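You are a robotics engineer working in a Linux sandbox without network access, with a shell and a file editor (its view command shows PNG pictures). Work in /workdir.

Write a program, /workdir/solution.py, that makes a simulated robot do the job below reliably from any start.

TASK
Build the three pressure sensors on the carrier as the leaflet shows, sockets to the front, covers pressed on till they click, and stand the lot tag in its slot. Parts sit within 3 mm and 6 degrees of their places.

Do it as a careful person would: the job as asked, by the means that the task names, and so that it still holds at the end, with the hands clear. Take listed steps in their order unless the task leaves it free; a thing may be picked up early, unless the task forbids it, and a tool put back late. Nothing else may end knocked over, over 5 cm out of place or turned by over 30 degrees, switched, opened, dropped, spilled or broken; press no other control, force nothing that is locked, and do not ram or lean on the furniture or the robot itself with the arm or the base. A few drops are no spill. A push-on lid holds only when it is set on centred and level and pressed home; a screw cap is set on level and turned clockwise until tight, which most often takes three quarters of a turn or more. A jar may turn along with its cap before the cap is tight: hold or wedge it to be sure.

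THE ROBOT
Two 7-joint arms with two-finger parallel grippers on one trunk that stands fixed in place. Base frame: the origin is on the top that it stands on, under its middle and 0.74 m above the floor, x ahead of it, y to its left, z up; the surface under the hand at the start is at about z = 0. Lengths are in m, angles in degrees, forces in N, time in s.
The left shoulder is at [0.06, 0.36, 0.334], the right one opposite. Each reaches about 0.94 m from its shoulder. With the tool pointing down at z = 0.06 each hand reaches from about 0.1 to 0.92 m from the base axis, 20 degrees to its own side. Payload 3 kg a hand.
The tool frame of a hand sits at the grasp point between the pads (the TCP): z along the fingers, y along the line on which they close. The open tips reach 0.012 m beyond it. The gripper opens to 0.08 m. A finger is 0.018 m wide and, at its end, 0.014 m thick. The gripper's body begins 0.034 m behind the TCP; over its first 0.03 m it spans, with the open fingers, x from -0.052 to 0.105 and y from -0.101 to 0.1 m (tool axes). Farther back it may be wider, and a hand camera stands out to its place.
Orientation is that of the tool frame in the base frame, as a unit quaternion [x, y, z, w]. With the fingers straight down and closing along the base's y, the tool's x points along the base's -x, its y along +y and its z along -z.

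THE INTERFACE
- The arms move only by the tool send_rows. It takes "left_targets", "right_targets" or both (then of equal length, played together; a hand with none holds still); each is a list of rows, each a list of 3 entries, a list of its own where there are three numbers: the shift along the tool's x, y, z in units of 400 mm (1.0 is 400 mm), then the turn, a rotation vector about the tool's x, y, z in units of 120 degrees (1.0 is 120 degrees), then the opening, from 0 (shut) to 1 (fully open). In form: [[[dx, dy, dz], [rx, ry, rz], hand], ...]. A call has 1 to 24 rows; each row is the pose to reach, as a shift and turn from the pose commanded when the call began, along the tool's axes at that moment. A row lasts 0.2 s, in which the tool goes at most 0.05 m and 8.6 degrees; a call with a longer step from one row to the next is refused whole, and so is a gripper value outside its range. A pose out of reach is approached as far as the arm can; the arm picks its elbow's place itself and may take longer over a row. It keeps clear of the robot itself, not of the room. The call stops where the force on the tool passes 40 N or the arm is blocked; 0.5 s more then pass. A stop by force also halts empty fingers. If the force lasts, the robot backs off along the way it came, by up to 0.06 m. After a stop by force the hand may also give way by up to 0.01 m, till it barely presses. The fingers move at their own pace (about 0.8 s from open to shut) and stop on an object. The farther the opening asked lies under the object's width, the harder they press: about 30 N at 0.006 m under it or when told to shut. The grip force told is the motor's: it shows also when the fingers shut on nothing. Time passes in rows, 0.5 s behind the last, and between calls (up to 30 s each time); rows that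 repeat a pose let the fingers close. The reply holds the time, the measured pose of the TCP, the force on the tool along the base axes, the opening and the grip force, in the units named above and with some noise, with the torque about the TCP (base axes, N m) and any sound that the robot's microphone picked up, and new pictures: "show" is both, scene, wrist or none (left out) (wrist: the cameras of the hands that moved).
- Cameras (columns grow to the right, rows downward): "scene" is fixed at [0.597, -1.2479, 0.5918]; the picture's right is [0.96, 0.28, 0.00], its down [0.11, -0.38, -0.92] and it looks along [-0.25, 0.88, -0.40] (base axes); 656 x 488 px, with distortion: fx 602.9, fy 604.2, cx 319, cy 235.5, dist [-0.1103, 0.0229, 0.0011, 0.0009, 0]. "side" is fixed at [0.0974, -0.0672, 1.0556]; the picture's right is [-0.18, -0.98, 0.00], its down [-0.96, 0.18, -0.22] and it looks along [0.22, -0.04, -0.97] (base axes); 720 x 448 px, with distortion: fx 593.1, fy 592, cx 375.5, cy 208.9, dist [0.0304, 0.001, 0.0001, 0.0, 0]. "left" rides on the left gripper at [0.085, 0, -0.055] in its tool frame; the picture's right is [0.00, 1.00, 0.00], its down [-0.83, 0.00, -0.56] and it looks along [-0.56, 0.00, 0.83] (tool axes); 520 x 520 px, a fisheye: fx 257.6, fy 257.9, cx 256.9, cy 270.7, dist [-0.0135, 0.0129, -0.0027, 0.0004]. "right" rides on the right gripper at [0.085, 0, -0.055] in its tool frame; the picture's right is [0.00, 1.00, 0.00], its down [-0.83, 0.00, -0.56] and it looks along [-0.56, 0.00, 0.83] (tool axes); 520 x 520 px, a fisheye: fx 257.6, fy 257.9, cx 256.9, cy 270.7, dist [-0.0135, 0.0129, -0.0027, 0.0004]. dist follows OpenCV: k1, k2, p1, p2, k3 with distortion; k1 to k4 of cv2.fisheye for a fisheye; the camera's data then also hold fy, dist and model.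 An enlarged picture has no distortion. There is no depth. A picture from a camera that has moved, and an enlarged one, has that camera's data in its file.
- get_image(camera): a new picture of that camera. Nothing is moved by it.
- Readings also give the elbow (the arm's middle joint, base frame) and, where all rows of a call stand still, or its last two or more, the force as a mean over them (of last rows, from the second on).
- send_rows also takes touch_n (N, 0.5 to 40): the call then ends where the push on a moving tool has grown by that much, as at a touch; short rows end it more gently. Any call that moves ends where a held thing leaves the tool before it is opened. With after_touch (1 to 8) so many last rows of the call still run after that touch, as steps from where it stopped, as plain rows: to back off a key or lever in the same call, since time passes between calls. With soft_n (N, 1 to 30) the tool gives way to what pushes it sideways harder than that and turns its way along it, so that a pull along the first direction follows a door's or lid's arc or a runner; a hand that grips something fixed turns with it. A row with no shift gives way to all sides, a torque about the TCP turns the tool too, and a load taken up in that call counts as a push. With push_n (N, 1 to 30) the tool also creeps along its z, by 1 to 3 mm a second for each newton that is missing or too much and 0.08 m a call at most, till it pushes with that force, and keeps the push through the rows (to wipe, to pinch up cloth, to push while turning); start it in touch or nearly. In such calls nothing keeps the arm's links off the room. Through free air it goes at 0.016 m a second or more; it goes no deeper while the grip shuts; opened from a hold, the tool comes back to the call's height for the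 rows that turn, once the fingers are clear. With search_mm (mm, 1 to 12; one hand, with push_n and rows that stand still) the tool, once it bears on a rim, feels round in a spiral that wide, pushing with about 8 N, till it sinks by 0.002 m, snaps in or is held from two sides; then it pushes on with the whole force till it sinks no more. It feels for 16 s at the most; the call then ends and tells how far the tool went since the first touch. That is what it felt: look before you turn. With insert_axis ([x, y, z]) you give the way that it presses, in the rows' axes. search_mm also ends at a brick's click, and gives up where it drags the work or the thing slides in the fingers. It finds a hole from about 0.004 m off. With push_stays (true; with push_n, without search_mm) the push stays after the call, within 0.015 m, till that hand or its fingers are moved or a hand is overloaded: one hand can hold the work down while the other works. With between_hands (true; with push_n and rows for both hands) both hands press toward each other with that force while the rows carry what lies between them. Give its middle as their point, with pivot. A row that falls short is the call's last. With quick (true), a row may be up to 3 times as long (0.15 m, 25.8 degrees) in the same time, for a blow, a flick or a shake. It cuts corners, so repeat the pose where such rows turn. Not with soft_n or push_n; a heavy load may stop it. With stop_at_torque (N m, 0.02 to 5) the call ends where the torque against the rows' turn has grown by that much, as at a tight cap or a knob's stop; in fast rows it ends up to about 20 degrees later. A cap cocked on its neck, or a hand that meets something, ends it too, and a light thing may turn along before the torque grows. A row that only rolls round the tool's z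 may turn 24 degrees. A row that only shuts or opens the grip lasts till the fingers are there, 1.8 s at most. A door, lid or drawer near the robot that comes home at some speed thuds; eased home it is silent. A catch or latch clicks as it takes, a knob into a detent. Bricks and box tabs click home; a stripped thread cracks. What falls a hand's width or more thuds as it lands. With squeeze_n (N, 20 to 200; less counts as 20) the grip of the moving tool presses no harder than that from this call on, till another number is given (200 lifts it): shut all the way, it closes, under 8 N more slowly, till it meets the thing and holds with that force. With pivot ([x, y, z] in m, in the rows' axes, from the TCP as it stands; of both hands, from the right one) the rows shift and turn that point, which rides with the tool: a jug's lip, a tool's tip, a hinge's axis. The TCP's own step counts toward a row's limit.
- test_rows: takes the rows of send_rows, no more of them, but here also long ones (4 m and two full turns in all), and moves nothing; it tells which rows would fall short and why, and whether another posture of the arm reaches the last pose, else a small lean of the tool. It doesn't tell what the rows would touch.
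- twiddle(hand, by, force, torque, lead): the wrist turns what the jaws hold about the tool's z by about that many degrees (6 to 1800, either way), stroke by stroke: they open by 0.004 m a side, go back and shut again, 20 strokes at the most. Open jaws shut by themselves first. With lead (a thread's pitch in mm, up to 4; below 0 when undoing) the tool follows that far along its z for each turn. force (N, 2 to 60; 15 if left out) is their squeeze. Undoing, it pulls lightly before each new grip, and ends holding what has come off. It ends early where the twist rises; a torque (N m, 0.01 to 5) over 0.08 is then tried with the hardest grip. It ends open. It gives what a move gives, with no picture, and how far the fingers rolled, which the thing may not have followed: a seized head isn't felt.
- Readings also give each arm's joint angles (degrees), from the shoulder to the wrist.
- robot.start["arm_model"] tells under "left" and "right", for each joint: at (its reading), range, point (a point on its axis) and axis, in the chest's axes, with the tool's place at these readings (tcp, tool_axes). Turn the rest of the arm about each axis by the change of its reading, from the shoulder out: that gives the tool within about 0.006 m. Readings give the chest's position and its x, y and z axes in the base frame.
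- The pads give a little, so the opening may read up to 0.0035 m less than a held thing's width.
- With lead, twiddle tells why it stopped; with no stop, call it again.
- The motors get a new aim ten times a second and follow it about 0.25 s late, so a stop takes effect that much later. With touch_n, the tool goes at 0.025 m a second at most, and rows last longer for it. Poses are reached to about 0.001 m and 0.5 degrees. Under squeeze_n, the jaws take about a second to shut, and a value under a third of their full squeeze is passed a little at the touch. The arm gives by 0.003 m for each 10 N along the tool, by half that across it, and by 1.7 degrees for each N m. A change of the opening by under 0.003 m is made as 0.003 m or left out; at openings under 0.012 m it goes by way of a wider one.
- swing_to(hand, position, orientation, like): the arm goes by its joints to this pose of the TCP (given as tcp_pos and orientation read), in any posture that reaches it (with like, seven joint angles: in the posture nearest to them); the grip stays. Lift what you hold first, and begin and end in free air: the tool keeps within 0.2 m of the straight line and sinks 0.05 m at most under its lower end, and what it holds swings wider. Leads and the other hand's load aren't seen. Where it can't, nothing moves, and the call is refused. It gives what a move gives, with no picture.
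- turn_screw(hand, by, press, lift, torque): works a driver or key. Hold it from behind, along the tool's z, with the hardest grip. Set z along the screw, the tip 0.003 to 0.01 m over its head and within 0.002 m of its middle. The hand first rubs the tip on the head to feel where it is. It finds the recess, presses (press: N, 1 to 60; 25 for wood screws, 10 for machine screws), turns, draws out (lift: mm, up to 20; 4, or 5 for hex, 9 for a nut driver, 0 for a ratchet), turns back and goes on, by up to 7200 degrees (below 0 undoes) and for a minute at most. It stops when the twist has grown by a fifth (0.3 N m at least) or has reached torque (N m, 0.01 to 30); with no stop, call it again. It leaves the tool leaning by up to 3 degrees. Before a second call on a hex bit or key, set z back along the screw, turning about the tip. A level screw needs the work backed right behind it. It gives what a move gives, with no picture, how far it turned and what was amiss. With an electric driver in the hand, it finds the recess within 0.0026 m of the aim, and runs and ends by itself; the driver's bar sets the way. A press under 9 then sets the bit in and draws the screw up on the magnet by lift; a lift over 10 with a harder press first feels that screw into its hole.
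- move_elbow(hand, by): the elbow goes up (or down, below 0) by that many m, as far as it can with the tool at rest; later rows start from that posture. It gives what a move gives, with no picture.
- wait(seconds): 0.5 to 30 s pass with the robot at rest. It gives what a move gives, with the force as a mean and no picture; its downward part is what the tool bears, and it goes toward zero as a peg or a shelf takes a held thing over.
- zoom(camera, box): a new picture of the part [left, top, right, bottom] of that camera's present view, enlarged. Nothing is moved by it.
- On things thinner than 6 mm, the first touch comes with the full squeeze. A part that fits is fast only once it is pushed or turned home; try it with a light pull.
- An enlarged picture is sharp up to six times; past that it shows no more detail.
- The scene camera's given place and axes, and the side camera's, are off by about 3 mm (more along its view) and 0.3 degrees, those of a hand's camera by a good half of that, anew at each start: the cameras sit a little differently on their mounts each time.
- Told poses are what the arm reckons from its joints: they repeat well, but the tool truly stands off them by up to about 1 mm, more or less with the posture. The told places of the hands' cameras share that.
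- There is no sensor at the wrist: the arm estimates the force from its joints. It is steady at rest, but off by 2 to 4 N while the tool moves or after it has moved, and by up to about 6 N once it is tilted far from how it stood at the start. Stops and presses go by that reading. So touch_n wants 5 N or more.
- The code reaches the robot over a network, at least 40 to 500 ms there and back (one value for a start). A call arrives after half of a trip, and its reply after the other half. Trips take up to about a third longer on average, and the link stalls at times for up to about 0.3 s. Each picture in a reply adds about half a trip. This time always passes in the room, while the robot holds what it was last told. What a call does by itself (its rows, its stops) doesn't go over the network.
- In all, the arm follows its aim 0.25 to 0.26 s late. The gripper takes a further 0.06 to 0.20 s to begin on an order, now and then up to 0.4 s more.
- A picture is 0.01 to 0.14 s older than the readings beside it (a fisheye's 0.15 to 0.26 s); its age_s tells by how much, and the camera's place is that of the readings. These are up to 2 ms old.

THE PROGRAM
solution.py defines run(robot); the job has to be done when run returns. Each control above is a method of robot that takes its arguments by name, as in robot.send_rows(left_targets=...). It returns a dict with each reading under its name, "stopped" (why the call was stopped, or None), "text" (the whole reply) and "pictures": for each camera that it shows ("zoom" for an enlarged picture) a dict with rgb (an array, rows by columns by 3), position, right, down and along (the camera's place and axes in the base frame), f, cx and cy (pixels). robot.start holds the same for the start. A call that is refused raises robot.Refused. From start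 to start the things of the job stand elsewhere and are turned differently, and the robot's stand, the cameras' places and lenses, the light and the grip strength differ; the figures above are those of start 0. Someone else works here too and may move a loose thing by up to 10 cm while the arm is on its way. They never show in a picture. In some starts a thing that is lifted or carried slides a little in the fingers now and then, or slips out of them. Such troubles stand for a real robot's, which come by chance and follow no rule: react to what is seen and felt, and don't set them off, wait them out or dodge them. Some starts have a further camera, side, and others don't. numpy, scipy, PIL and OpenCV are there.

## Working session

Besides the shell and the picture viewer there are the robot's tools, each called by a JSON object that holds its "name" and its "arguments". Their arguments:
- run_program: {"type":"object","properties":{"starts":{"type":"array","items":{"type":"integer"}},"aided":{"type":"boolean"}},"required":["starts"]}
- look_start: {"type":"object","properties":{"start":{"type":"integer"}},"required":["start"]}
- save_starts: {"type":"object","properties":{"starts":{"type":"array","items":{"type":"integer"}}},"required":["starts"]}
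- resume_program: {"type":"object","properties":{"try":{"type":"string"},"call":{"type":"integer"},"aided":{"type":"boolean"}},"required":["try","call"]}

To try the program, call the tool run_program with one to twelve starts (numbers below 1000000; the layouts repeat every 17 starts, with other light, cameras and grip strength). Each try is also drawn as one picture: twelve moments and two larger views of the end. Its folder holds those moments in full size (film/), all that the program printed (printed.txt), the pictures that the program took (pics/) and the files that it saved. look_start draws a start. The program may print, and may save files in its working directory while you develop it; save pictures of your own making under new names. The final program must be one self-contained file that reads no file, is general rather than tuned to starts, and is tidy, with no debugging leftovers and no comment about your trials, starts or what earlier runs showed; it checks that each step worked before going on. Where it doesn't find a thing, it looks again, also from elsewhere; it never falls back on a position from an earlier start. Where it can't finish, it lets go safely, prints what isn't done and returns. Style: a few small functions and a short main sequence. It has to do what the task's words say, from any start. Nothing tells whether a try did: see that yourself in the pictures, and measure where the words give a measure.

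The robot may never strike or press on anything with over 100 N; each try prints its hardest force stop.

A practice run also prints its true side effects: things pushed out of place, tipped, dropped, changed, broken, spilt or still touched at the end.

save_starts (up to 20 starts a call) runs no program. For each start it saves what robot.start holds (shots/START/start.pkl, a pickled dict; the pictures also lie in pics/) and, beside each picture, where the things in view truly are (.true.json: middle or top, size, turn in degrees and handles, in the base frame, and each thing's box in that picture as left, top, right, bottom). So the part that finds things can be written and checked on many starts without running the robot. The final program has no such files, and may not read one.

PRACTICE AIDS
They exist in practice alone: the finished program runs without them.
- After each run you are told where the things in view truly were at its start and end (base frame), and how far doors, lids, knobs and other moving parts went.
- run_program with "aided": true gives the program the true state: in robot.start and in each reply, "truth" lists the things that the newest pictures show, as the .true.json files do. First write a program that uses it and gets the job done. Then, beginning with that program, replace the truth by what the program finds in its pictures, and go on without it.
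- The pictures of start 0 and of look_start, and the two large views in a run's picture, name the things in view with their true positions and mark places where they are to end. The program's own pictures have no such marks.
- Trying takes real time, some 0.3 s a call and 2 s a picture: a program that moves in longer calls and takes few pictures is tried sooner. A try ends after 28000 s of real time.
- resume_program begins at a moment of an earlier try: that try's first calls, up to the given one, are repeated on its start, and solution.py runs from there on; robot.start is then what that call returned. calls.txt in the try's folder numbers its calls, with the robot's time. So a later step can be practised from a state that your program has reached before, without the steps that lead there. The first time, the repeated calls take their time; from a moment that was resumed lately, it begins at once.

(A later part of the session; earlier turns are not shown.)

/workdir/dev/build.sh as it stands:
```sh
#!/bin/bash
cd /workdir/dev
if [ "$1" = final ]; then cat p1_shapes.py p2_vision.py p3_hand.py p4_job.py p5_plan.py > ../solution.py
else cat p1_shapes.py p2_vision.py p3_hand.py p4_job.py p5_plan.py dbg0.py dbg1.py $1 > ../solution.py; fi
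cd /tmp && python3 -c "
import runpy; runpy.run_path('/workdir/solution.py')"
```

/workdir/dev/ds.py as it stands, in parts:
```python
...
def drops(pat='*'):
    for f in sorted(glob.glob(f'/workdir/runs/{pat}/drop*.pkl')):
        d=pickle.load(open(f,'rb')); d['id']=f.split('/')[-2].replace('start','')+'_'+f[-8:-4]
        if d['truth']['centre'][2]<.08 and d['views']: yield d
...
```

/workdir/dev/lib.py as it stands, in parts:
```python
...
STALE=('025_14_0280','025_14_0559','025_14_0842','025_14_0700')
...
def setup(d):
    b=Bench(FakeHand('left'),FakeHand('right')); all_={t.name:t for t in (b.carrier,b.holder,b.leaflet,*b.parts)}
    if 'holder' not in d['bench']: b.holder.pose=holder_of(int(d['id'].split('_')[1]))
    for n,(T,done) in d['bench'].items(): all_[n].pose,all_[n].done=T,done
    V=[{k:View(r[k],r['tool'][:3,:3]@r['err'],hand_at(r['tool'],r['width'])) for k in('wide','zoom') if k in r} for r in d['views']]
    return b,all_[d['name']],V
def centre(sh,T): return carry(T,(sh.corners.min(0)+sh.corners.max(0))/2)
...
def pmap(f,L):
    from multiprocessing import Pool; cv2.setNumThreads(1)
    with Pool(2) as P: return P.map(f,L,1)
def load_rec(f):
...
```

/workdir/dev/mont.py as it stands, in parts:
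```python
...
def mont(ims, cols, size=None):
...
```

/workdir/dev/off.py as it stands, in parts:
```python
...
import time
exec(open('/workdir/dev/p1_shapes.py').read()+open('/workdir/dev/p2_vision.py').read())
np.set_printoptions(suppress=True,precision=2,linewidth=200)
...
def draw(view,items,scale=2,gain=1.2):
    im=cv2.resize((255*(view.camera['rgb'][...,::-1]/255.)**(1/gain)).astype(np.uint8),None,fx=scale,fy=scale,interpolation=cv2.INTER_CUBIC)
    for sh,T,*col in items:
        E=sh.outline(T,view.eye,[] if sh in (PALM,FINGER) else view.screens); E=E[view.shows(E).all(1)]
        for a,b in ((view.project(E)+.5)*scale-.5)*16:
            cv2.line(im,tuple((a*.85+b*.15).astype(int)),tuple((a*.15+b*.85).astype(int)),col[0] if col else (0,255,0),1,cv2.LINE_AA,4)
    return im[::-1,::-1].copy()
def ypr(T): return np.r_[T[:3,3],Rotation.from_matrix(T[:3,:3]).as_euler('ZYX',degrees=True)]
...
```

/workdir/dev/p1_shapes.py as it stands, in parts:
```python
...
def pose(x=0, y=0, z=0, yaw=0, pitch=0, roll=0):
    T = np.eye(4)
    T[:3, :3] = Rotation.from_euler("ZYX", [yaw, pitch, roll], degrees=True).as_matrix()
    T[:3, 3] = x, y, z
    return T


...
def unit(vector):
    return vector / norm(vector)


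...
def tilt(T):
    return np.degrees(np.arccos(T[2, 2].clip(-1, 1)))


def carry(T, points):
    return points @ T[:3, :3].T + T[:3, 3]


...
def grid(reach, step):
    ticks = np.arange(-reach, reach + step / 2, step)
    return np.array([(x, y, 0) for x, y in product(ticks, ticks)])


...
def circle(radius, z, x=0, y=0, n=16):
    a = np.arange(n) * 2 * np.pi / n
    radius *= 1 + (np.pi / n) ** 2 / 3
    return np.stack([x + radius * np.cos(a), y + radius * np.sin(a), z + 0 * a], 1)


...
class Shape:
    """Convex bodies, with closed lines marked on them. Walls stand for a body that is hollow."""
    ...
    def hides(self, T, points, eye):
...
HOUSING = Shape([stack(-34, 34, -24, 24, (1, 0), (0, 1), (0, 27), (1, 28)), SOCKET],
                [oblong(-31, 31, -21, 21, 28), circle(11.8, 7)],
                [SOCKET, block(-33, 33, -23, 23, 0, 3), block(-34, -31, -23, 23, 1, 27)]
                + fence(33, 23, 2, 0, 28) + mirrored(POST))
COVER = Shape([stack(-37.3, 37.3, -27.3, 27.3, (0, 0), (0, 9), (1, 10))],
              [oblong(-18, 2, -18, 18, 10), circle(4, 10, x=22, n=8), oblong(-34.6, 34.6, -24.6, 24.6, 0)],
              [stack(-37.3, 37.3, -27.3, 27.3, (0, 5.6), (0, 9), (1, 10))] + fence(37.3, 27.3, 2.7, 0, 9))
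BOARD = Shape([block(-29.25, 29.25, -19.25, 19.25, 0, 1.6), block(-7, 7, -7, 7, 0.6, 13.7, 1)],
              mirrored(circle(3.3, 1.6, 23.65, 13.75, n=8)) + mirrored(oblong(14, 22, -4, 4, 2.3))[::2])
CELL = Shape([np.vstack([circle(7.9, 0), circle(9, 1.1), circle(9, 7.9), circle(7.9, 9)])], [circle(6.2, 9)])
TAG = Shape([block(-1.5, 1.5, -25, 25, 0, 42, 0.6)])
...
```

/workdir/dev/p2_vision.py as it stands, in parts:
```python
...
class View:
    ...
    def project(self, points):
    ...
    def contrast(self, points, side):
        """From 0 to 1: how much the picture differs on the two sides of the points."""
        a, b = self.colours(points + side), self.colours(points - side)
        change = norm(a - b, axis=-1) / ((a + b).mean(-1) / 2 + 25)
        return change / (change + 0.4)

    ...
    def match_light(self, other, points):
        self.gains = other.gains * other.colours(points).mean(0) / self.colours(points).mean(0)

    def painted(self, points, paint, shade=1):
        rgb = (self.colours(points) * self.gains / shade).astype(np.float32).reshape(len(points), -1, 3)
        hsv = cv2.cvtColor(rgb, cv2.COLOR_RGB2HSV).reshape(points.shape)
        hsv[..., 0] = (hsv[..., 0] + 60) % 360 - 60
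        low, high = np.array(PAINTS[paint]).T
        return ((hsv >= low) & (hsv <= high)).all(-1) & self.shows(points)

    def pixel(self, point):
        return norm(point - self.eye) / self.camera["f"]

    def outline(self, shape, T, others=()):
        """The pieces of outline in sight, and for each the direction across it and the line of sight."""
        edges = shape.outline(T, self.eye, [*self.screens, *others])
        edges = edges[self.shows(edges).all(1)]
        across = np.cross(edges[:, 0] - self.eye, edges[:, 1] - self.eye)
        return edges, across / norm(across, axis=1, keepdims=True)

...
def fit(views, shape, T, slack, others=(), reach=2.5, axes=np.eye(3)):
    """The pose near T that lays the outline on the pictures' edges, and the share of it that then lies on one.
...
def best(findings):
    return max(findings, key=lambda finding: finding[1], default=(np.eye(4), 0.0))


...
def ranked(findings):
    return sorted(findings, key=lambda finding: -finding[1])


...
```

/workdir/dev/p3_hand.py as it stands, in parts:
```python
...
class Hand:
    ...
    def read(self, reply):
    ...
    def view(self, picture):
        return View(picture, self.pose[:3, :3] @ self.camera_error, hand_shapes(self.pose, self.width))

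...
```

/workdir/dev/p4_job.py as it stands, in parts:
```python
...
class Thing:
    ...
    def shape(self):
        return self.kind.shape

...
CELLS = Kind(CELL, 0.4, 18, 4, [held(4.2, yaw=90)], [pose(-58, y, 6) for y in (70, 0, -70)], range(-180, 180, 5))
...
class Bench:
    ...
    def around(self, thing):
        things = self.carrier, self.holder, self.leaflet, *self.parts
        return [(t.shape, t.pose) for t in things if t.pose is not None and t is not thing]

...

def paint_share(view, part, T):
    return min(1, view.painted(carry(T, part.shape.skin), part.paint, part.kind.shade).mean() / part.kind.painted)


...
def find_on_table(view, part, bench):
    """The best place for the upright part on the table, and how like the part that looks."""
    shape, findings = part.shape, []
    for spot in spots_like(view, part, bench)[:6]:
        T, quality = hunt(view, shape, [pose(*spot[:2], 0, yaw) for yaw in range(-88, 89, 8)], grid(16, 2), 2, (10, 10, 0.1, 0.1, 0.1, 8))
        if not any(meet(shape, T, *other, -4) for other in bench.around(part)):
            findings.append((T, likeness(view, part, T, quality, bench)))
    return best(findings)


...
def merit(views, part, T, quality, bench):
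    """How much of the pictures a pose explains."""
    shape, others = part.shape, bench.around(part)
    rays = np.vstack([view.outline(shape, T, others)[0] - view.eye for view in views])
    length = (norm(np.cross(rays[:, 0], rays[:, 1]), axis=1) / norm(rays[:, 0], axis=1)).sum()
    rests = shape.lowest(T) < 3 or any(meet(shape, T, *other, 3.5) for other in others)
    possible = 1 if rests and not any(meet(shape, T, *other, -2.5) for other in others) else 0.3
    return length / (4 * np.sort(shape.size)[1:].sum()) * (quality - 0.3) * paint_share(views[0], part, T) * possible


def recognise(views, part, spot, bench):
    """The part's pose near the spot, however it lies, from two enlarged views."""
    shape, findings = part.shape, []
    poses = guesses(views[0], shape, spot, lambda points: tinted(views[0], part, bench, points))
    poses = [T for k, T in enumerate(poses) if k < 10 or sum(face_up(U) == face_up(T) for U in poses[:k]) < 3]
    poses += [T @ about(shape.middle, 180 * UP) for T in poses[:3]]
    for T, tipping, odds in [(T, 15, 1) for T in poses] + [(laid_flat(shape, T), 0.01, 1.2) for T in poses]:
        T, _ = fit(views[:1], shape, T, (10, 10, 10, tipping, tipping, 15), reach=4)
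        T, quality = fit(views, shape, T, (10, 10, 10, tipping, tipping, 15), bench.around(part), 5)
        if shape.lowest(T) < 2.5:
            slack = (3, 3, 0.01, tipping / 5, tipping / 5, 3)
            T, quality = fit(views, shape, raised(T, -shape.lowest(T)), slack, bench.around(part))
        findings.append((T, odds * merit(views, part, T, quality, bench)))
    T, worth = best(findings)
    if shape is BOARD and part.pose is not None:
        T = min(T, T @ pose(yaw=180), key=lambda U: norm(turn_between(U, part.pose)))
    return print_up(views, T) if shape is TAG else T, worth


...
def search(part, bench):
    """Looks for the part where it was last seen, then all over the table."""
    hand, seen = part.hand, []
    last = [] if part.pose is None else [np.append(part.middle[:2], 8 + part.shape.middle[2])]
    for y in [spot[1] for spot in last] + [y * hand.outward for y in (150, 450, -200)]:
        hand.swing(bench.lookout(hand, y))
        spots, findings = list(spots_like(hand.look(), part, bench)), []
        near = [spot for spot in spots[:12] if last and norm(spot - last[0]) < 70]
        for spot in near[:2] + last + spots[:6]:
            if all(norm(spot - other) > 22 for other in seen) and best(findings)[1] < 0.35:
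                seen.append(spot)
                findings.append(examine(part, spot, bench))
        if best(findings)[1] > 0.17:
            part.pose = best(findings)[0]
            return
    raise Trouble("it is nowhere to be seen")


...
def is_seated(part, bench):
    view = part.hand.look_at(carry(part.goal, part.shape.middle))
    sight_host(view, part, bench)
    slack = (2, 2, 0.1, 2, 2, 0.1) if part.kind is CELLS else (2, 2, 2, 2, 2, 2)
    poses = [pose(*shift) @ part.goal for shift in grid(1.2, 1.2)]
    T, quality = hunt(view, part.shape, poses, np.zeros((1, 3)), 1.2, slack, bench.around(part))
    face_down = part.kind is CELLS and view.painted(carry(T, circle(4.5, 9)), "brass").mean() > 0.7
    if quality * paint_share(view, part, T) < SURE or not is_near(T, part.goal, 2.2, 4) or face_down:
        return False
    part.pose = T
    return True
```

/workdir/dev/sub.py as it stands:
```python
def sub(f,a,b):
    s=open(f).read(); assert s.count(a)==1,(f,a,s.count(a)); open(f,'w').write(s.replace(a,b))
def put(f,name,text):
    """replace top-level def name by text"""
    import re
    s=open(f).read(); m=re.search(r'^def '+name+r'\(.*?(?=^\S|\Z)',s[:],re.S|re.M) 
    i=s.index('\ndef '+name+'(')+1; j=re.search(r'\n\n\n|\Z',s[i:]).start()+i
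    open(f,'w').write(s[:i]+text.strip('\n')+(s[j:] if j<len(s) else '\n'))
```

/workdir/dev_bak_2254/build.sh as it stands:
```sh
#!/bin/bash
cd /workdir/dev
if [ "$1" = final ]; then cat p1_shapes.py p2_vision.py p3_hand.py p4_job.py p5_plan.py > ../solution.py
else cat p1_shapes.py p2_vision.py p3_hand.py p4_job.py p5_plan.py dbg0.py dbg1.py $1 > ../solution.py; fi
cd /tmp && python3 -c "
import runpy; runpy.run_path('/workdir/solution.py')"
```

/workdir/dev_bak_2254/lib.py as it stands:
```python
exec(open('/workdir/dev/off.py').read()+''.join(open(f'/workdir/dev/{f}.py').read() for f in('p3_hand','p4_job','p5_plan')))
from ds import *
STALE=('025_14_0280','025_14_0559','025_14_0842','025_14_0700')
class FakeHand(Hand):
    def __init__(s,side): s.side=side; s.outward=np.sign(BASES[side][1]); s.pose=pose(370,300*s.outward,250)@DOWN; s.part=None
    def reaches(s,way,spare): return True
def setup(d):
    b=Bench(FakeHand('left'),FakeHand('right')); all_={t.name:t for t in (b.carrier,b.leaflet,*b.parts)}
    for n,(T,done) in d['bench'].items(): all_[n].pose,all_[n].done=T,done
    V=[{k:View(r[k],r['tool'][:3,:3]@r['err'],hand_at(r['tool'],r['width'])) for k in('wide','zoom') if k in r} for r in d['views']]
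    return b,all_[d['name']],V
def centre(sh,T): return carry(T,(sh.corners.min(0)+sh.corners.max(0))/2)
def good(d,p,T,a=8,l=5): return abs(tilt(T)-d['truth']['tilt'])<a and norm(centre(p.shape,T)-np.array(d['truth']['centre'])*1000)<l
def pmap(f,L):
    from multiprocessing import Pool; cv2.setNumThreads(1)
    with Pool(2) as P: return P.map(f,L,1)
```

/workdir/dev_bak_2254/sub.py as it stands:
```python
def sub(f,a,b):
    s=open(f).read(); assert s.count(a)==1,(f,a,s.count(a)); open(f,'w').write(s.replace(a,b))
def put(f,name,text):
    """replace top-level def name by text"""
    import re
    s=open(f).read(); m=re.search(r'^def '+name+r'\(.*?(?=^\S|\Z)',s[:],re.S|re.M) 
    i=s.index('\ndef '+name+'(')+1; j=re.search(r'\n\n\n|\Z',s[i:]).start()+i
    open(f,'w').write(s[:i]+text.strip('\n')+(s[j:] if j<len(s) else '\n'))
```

View /workdir/v/a.png

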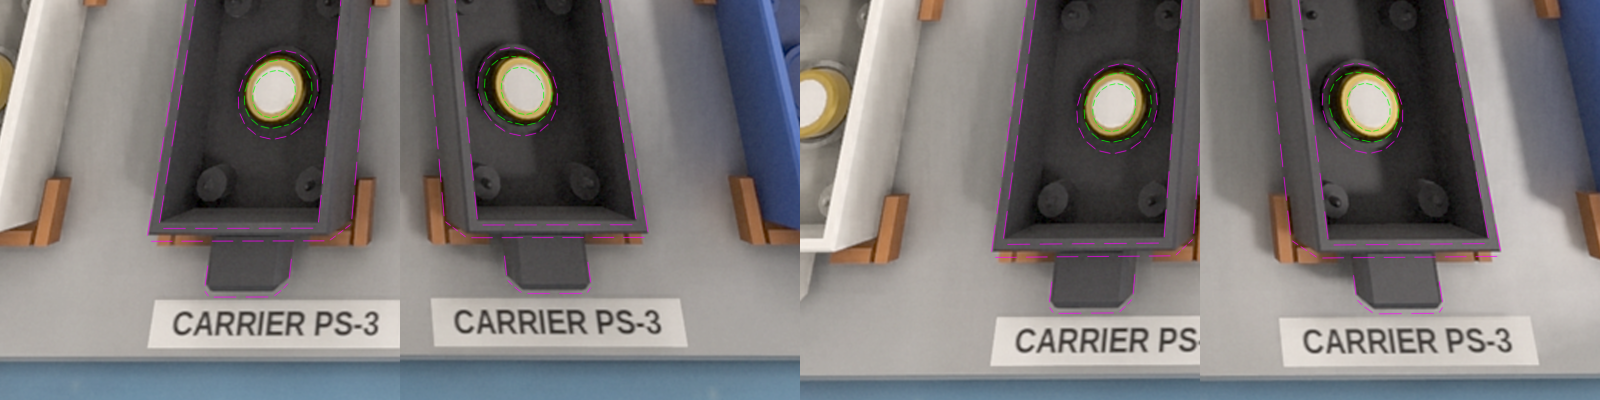

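```bash
cd /workdir/dev; python3 - <<'E'
from sub import *
f='p4_job.py'
put(f,'tinted','''
def tinted(view, part, bench, points, apart_from=None):
    """Which of the points show the part's paint, other than on a thing that is known."""
    mask = view.painted(points, part.paint, part.kind.shade)
    for thing in bench.parts:
        alike = thing.paint == part.paint or (thing.paint, part.paint) == ("yellow", "brass")
        if alike and thing not in (part, apart_from) and thing.pose is not None:
            mask[mask] = ~thing.shape.hides(thing.pose, 2 * points[mask] - view.eye, view.eye)
    return mask
''')
put(f,'paint_share','''
def paint_share(view, part, T, bench):
    return min(1, tinted(view, part, bench, carry(T, part.shape.skin), part.host).mean() / part.kind.painted)
''')
s=open(f).read()
s=s.replace('paint_share(view, part, T)','paint_share(view, part, T, bench)').replace('paint_share(views[0], part, T)','paint_share(views[0], part, T, bench)')
s=s.replace('best(findings)[1] < 0.35','best(findings)[1] < 0.5').replace('best(findings)[1] > 0.17','best(findings)[1] > 0.15')
open(f,'w').write(s)
E
cat > t22.py <<'E'
exec(open('/workdir/dev/lib.py').read())
body=[np.vstack([circle(7.9, 0), circle(9, 1.1), circle(9, 7.9), circle(7.9, 9)])]
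VAR=[[circle(6.2,9)],[circle(6.2,9),circle(8.9,8)],[circle(6.2,9),circle(8.4,8.5)],[circle(6.2,9),circle(7.9,9)],[circle(6.2,9),circle(8.4,8.5),circle(8.4,.5)]]
def case(f):
    global CELL
    out=''
    for m in VAR:
        CELL=CELLS.shape=Shape(body,m)
        if isinstance(f,str):
            d,b,p,V=load_rec(f); spot=d['spot']; t=d['t']; name=f[14:-4]
        else:
            b,p,W=setup(f); t=f['truth']; name=f['id']; spot=np.r_[np.array(t['centre'][:2])*1000+(5,-7),12.5]; v=W[-1]; v['zoom'].match_light(v['wide'],spot+grid(30,3)); V=[v['zoom'] for v in W[::-1]]
        T,m=recognise(V,p,spot,b); e=norm(centre(p.shape,T)-np.array(t['centre'])*1000)
        out+=f"| {tilt(T):3.0f}:{m:.2f} e{e:<3.0f}"
    return f"{name:22} {t['tilt']:3} "+out
L=['/workdir/runs/'+f+'.pkl' for f in('026_start3/rec0152','027_start0/rec0166','027_start0/rec0174','027_start0/rec0244','027_start0/rec0279','027_start0/rec0295','027_start0/rec0322','027_start1/rec0198','027_start1/rec0284')]+[d for d in drops() if 'cell' in d['name'] and d['id'] not in STALE]
for r in pmap(case,L): print(r)
E
cd ..; time OMP_NUM_THREADS=1 python3 dev/t22.py
```

```text
026_start3/rec0152       0 |   0:0.99 e2  |   0:1.41 e2  |   0:1.05 e2  |   0:0.95 e2  |   0:1.05 e2  
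027_start0/rec0166       0 |  90:0.09 e4  |  90:0.12 e3  |  12:0.63 e0  |   8:0.68 e2  |  12:0.63 e0  
027_start0/rec0174       0 |  56:0.45 e166|  58:0.06 e182|  57:0.25 e172|  56:0.71 e166|  57:0.23 e173
027_start0/rec0244       0 |  69:0.23 e119| 155:0.12 e127|  71:0.04 e125|  69:0.38 e118|  70:0.08 e127
027_start0/rec0279       0 | 102:0.21 e183| 102:0.15 e187| 102:0.16 e184| 102:0.35 e184| 102:0.19 e173
027_start0/rec0295       0 |  10:0.37 e2  |  90:0.20 e4  |  11:0.76 e2  |   9:0.73 e2  |  11:0.76 e2  
027_start0/rec0322       0 |   0:0.91 e2  |   0:1.25 e2  |   0:0.84 e2  |   3:0.12 e4  |   0:0.84 e2  
027_start1/rec0198       0 |   0:0.50 e2  |   0:0.76 e2  |   0:0.64 e2  |   0:0.65 e2  |   0:0.65 e2  
027_start1/rec0284       0 |   0:0.56 e2  |   0:0.91 e2  |   0:0.67 e2  |   0:0.23 e6  |   0:0.61 e2  
025_0_0327               0 |   0:0.30 e1  |   0:0.39 e1  |  13:0.21 e1  |  85:0.17 e11 |  13:0.22 e1  
025_1_0275               0 |   0:0.44 e1  |   0:0.71 e1  |   0:0.49 e1  |   0:0.39 e1  |   0:0.50 e1  
025_12_0177              0 |   0:0.80 e2  |   0:1.21 e2  |   0:0.79 e2  |   0:1.02 e2  |   0:0.81 e2  
025_12_0241              0 |   0:0.77 e1  |   0:1.23 e1  |   0:0.74 e1  |   0:0.99 e1  |   0:0.74 e1  
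025_12_0306              0 |   0:0.86 e0  |   0:1.27 e0  |   0:0.89 e0  |   0:1.05 e0  |   0:0.92 e0  
025_13_0188              0 |   0:0.74 e2  |   0:1.22 e2  |   0:0.72 e2  |   1:0.94 e2  |   0:0.72 e2  
025_13_0242             90 |  90:0.25 e2  |  90:0.35 e3  |  90:0.25 e3  |  90:0.43 e2  |  90:0.11 e6  
025_14_0185            180 | 180:0.38 e1  |   0:0.53 e1  | 180:0.37 e1  | 180:0.38 e1  | 180:0.35 e2  
025_14_0208              0 |   0:0.52 e2  |   0:0.81 e2  |   0:0.52 e2  |   0:0.61 e2  |   0:0.52 e2  
025_9_0189               0 |   0:0.77 e2  |   0:1.20 e2  |   2:0.67 e2  |   0:1.00 e2  |   2:0.67 e2  
025_9_0270               0 |   8:0.51 e5  |   3:0.71 e2  |   0:0.51 e1  |   0:0.47 e1  |   0:0.51 e1  
real	5m42.351s
user	11m4.656s
sys	0m0.614s
```

```bash
cd /workdir/dev; python3 - <<'E'
from sub import *
f='p4_job.py'
put(f,'paint_share','''
def paint_share(view, part, T, bench):
    """From 0 to 1: how well the colours agree with the pose. A cell is brass but for its steel face."""
    share = min(1, tinted(view, part, bench, carry(T, part.shape.skin), part.host).mean() / part.kind.painted)
    if part.kind is CELLS:
        steel = unit(view.eye - T[:3, 3]) @ T[:3, 2] > 0.45
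        brass = view.painted(carry(T, circle(3.5, 9 if steel else 4.5)), part.paint)
        share *= min(1, 0.2 + (brass != steel).mean())
    return share
''')
sub(f,'''    face_down = part.kind is CELLS and view.painted(carry(T, circle(4.5, 9)), "brass").mean() > 0.7
''','')
sub(f,' or face_down:',':')
E
sed -i 's/^VAR=.*/VAR=[[circle(6.2,9)],[circle(6.2,9),circle(8.9,8)],[circle(6.2,9),circle(8.65,8.25)]]/' t22.py; cd ..; time OMP_NUM_THREADS=1 python3 dev/t22.py
```

```text
026_start3/rec0152       0 |   0:0.99 e2  |   0:1.41 e2  |   0:1.17 e2  
027_start0/rec0166       0 |  23:0.02 e11 |  40:0.03 e9  |  40:0.04 e9  
027_start0/rec0174       0 |  56:0.45 e166|  58:0.06 e182|  57:0.21 e174
027_start0/rec0244       0 |  69:0.23 e119| 155:0.12 e127|  70:0.06 e128
027_start0/rec0279       0 | 102:0.21 e183| 102:0.15 e187| 105:0.04 e189
027_start0/rec0295       0 |  10:0.37 e2  |  90:0.05 e4  |  90:0.06 e4  
027_start0/rec0322       0 |   0:0.91 e2  |   0:1.25 e2  |  69:0.05 e68 
027_start1/rec0198       0 |   0:0.50 e2  |   0:0.76 e2  |   0:0.66 e2  
027_start1/rec0284       0 |   0:0.56 e2  |   0:0.91 e2  |   0:0.80 e2  
025_0_0327               0 |   0:0.30 e1  |   0:0.39 e1  |   0:0.32 e1  
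025_1_0275               0 |   0:0.44 e1  |   0:0.71 e1  |   0:0.58 e1  
025_12_0177              0 |   0:0.80 e2  |   0:1.21 e2  |   0:0.79 e2  
025_12_0241              0 |   0:0.77 e1  |   0:1.23 e1  |   0:0.87 e1  
025_12_0306              0 |   0:0.86 e0  |   0:1.27 e0  |   0:0.95 e0  
025_13_0188              0 |   0:0.74 e2  |   0:1.22 e2  |   0:0.80 e2  
025_13_0242             90 |  90:0.25 e2  |  90:0.35 e3  |  90:0.30 e2  
025_14_0185            180 | 180:0.38 e1  | 154:0.39 e4  | 180:0.38 e1  
025_14_0208              0 |   0:0.52 e2  |   0:0.81 e2  |   0:0.65 e2  
025_9_0189               0 |   0:0.77 e2  |   0:1.20 e2  |   0:0.80 e2  
025_9_0270               0 |   8:0.51 e5  |   3:0.71 e2  |  10:0.50 e3  
real	3m23.480s
user	6m36.322s
sys	0m0.613s
```

```bash
cd /workdir/dev; python3 - <<'E'
from sub import *
f='p2_vision.py'
put(f,'hunt','''
def shifted(view, shape, T, shifts, step):
    """The pose at that shift at which the outline lies on most contrast, and how much that is."""
    edges, across = view.outline(shape, T)
    if len(edges) < 6:
        return T, 0.0
    score = view.contrast(edges.mean(1) + shifts[:, None], across * max(0.7 * step, view.pixel(T[:3, 3]))).mean(1)
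    return pose(*shifts[score.argmax()]) @ T, score.max()


def hunt(view, shape, poses, shifts, step, slack, others=(), axes=np.eye(3)):
    """Tries each of the poses at each of the shifts, and fits the best few."""
    trials = ranked(shifted(view, shape, T, shifts, step) for T in poses)
    return best(fit([view], shape, T, slack, others, 1.2 * step, axes) for T, _ in trials[:4])
''')
f='p4_job.py'
sub(f,'''        T, _ = fit(views[:1], shape, T, (10, 10, 10, tipping, tipping, 15), reach=4)
        T, quality = fit(views, shape, T, (10, 10, 10, tipping, tipping, 15), bench.around(part), 5)
''','''        T, _ = fit(views[:1], shape, T, (10, 10, 3, tipping, tipping, 15), reach=reach)
        T, _ = shifted(views[1], shape, T, np.outer(range(-15, 40), unit(views[0].eye - carry(T, shape.middle))), 1)
        T, quality = fit(views, shape, T, (10, 10, 10, tipping, tipping, 15), bench.around(part), reach)
''')
sub(f,'''    shape, findings = part.shape, []
    poses = guesses''','''    shape, findings, reach = part.shape, [], 1.5 if part.kind is CELLS else 4
    poses = guesses''')
E
cd ..; time OMP_NUM_THREADS=1 python3 dev/t22.py
```

```text
026_start3/rec0152       0 |   0:0.99 e2  |   0:1.39 e2  |   0:1.17 e2  
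027_start0/rec0166       0 |  10:0.45 e2  |  14:0.41 e4  |  12:0.55 e2  
027_start0/rec0174       0 |  56:0.35 e169|  56:0.24 e171|  57:0.16 e179
027_start0/rec0244       0 |  69:0.07 e125|  70:0.04 e125|  72:0.03 e125
027_start0/rec0279       0 | 102:0.23 e172| 102:0.20 e172| 102:0.21 e172
027_start0/rec0295       0 |  10:0.38 e4  |  16:0.43 e2  |  12:0.52 e2  
027_start0/rec0322       0 |   0:0.91 e2  |   0:1.29 e2  |   0:0.97 e2  
027_start1/rec0198       0 |   0:0.50 e2  |   0:0.75 e2  |   0:0.67 e2  
027_start1/rec0284       0 |   0:0.57 e2  |   0:0.91 e2  |   0:0.81 e2  
025_0_0327               0 |   0:0.29 e1  |   0:0.37 e1  |   0:0.32 e1  
025_1_0275               0 |   0:0.45 e1  |   0:0.72 e1  |   0:0.60 e3  
025_12_0177              0 |   0:0.79 e2  |   0:1.22 e2  |   0:0.79 e2  
025_12_0241              0 |   0:0.77 e1  |   0:1.24 e1  |   0:0.87 e1  
025_12_0306              0 |   0:0.86 e0  |   0:1.29 e0  |   0:0.89 e0  
025_13_0188              0 |   0:0.74 e2  |   0:1.21 e2  |   0:0.80 e2  
025_13_0242             90 |  90:0.25 e2  |  90:0.32 e2  |  90:0.30 e2  
025_14_0185            180 | 180:0.38 e1  | 127:0.36 e6  | 180:0.38 e1  
025_14_0208              0 |   0:0.52 e2  |   0:0.82 e2  |   0:0.65 e2  
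025_9_0189               0 |   0:0.78 e2  |   0:1.20 e2  |   0:0.82 e2  
025_9_0270               0 |   9:0.49 e5  |   0:0.27 e5  |   0:0.26 e5  
real	3m18.298s
user	6m23.068s
sys	0m0.482s
```

```bash
cd /workdir; python3 - <<'E'
import sys; sys.path.insert(0,'dev')
from sub import *
sub('dev/p1_shapes.py','[circle(6.2, 9)])','[circle(6.2, 9), circle(8.65, 8.25)])')
E
cat > dev/t21.py <<'E'
exec(open('/workdir/dev/lib.py').read())
ims=[]
def show(V,p,T,b):
    for v in V:
        im=draw(v,[(p.shape,T)]+[(s,U,(255,0,255)) for s,U in b.around(p) if s in(TAG,BOARD,HOUSING,COVER,CELL)],3,1.4); h=len(im); u,w=h-(v.project(carry(T,p.shape.middle))*3).clip(h//4,3*h//4).astype(int); ims.append(im[max(0,w-h//4):w+h//4,max(0,u-h//4):u+h//4])
for f in('runs/027_start0/rec0174.pkl','runs/027_start0/rec0279.pkl'):
    d,b,p,V=load_rec('/workdir/'+f); T,m=recognise(V,p,d['spot'],b); print(ypr(T),m); show(V,p,T,b)
for f in drops():
  if f['id'] in('025_9_0270','025_0_0327'):
    b,p,W=setup(f); t=f['truth']; spot=np.r_[np.array(t['centre'][:2])*1000+(5,-7),12.5]; v=W[-1]; v['zoom'].match_light(v['wide'],spot+grid(30,3)); V=[v['zoom'] for v in W[::-1]]
    T,m=recognise(V,p,spot,b); print(ypr(T),m,t); show(V,p,T,b)
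cv2.imwrite('/workdir/v/a.png',mont(ims,4,400))
E
rm -f v/a.png; OMP_NUM_THREADS=1 python3 dev/t21.py
```

```text
[ 491.84 -404.29   16.1   101.14  -13.07   56.02] 0.15995073429809079
[ 474.51 -379.3    44.67 -130.86   12.    102.24] 0.20990940191388824
[ 398.01 -389.95   15.25  -99.26   -0.      0.  ] 0.3183259392641303 {'name': 'pressure cell', 'centre': [0.397, -0.39, 0.019], 'size': [0.018, 0.018, 0.009], 'yaw': -89.0, 'tilt': 0, 'foot_top_z': [0.015, 0.023]}
[ 335.9  -210.13    4.9   -61.05   -0.      0.  ] 0.2563926993942844 {'name': 'pressure cell', 'centre': [0.336, -0.211, 0.004], 'size': [0.018, 0.018, 0.009], 'yaw': -108.0, 'tilt': 0, 'foot_top_z': [0.0, 0.009]}
```

View /workdir/v/a.png

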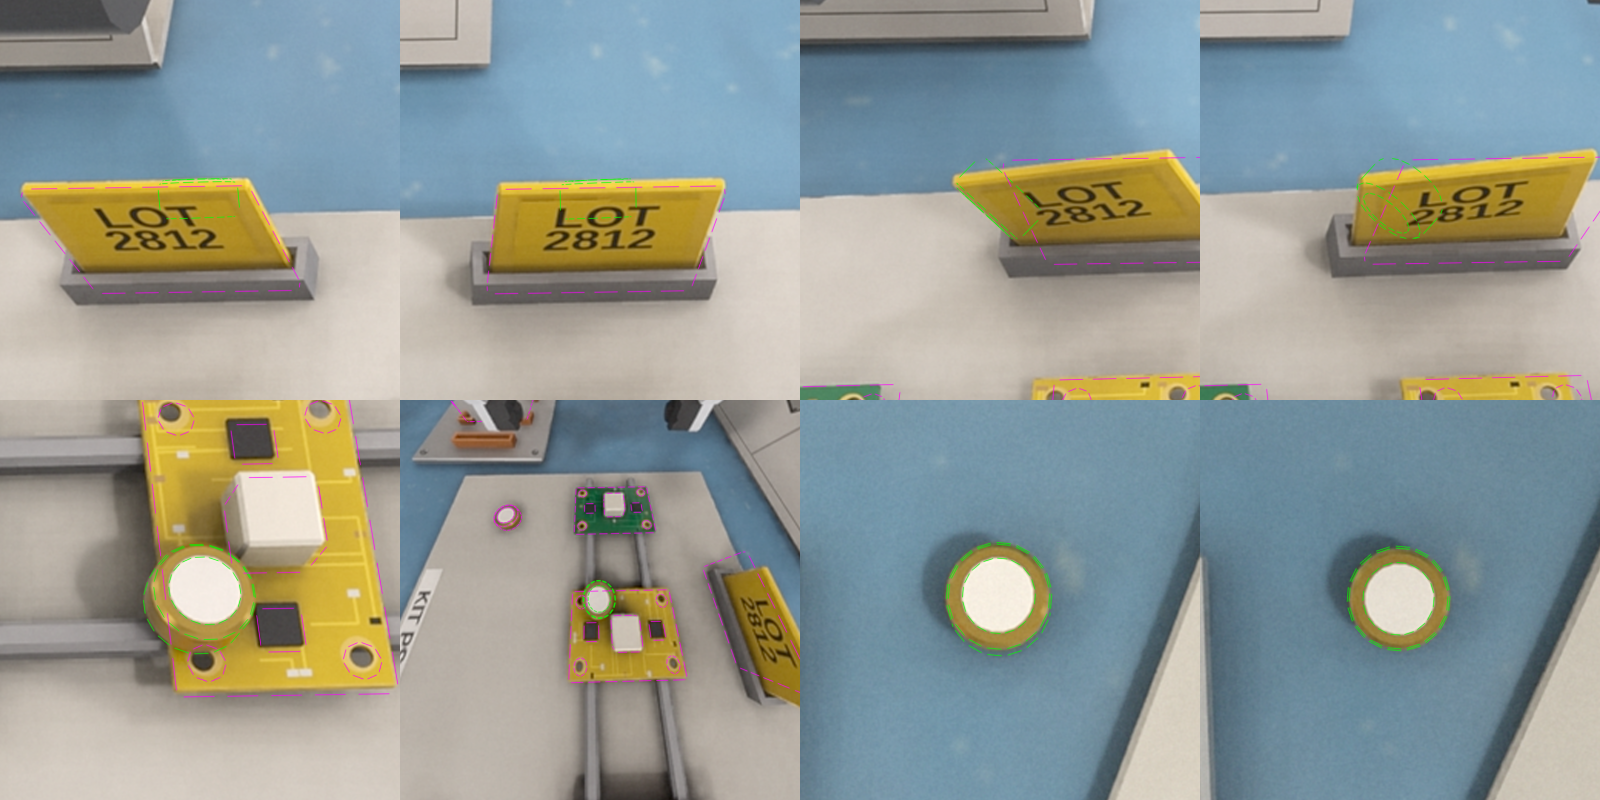

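```bash
cd /workdir/dev; python3 - <<'E'
from sub import *
f='p4_job.py'
put(f,'tinted','''
def lookalikes(part, bench):
    """The known things whose paint could be taken for the part's."""
    paints = (part.paint, "yellow") if part.kind is CELLS else (part.paint,)
    return [t for t in bench.parts if t.paint in paints and t is not part and t.pose is not None]


def tinted(view, part, bench, points, beyond=1):
    """Which of the points show the part's paint, with no lookalike before them or that far beyond."""
    mask = view.painted(points, part.paint, part.kind.shade)
    for thing in lookalikes(part, bench):
        mask[mask] = ~thing.shape.hides(thing.pose, points[mask] + beyond * (points[mask] - view.eye), view.eye)
    return mask
''')
sub(f,'carry(T, part.shape.skin), part.host)','carry(T, part.shape.skin), 0)')
sub(f,'for spot in near[:2] + last + spots[:6]:','for spot in near[:2] + last + spots[:6] + [t.middle for t in lookalikes(part, bench) if t.kind is not CELLS]:')
E
cd ..; time OMP_NUM_THREADS=1 python3 dev/t15.py 2>&1 | tail -40
```

```text
14_0185 cell of th 180: 0.38 t180 [0. 1. 0.] w18/30 yaw,roll,lean [28. -0. 40.] land 106@-29 9s 1s
1_0451 black cove 140: 0.31 t141 [-1. -1.  0.] w75/80 yaw,roll,lean [ 79.   4. -40.] land 24@66 7s 5s
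11_0144 blue housi 90: 0.59 t90 [-2.  0.  0.] w66/80 yaw,roll,lean [-71.   0.  -0.] land 18@68 10s 3s
13_0242 cell of th 90: 0.29 t90 [-1. -0. -2.] w18/30 yaw,roll,lean [23. -2. 25.] land 37@52 6s 2s
15_0287 blue housi 90: 0.41 t90 [-0. -1.  0.] w66/80 yaw,roll,lean [77.  0. 80.] land 1@-10 9s 2s
16_0450 lot tag 90: 0.28 t90 [-1.  0.  1.] w50/70 yaw,roll,lean [ 16.  -0. -15.] land 9@72 4s 0s
9_0762 lot tag 88: 0.67 t90 [0. 1. 0.] w50/70 yaw,roll,lean [-8. -0.  5.] land 91@5 5s 0s
9_0160 blue housi 57: 1.04 t56 [ 1. -0.  0.] w2/22 yaw,roll,lean [-91.  -0.  20.] land 4@-36 7s 11s
12_0614 blue cover 44: 0.61 t43 [ 1. -0.  0.] w75/80 yaw,roll,lean [-81.   0.  20.] land 2@-23 6s 4s
14_0259 red board 39: 0.55 t40 [-0.  1. -0.] w14/34 yaw,roll,lean [-0.  0. 20.] land 2@-20 10s 2s
1_0243 blue housi 34: 1.28 t34 [-1. -1.  0.] direct 11s 0s
0_0375 red board 26: 0.72 t27 [1. 0. 3.] w14/34 yaw,roll,lean [-3.  2. 10.] land 4@37 8s 2s
1_0323 green boar 16: 0.56 t16 [ 1. -1. -0.] direct 10s 0s
15_0146 black hous 16: 1.20 t16 [-0. -0. -0.] direct 10s 0s
13_0059 white hous 15: 1.39 t15 [-1. -1. -0.] w66/80 yaw,roll,lean [-76.   0.  40.] land 6@55 11s 5s
0_0110 black hous 13: 1.42 t13 [ 0. -1.  0.] direct 8s 0s
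11_0312 lot tag 13: 0.28 t13 [ 1. -2. -0.] direct 4s 0s
1_0059 white hous 12: 0.96 t12 [-1. -1.  0.] direct 10s 0s
9_0059 white hous 10: 1.30 t10 [ 1.  0. -0.] direct 12s 0s
15_0067 white hous 9: 0.69 t9 [-1. -0.  1.] direct 10s 0s
9_0618 black cove 9: 0.72 t9 [1. 0. 1.] w55/67 yaw,roll,lean [34. -9. -0.] land 0@0 9s 2s
0_0499 lot tag 0: 0.23 t2 [ 0. -0.  3.] direct 4s 0s
1_0476 lot tag 0: 0.30 t3 [ 1. -1.  0.] direct 4s 0s
11_0257 black cove 0: 0.51 t2 [-2. -0.  1.] direct 10s 0s
12_0177 cell of th 0: 0.79 t0 [ 1.  0. -1.] w18/38 yaw,roll,lean [-0.  0. 30.] land 3@30 7s 0s
12_0241 cell of th 0: 0.87 t3 [1. 1. 1.] direct 10s 0s
12_0306 cell of th 0: 0.88 t0 [ 0. -0.  0.] w18/38 yaw,roll,lean [39.  0. 30.] land 3@30 7s 0s
12_0640 lot tag 0: 0.28 t0 [ 1.  0. -0.] direct 5s 0s
13_0264 green boar 0: 1.30 t0 [-1. -1.  0.] w14/34 yaw,roll,lean [26. -0. 20.] land 2@20 9s 0s
13_0469 lot tag 0: 0.29 t0 [ 1. -1. -1.] direct 5s 0s
14_0101 black hous 0: 1.55 t0 [ 1.  2. -0.] w2/22 yaw,roll,lean [ 1. -0. 50.] land 5@50 11s 2s
15_0318 lot tag 0: 0.31 t2 [1. 0. 1.] direct 5s 0s
9_0189 cell of th 0: 0.81 t0 [-0.  1. -1.] w18/38 yaw,roll,lean [16.  0. 30.] land 3@30 6s 0s
9_0270 cell of th 0: BAD 0.27 t0 [-0.  1.  5.] direct 7s 0s
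9_0332 red board 0: 1.07 t0 [0. 1. 0.] w14/34 yaw,roll,lean [-23.  -0.  30.] land 3@30 8s 0s
9_0552 white cove 0: 0.49 t1 [ 2. -0.  1.] direct 8s 0s
real	4m46.856s
user	9m16.560s
sys	0m0.723s
```

```bash
cd /workdir; dev/build.sh && echo ok
```

```text
ok
```

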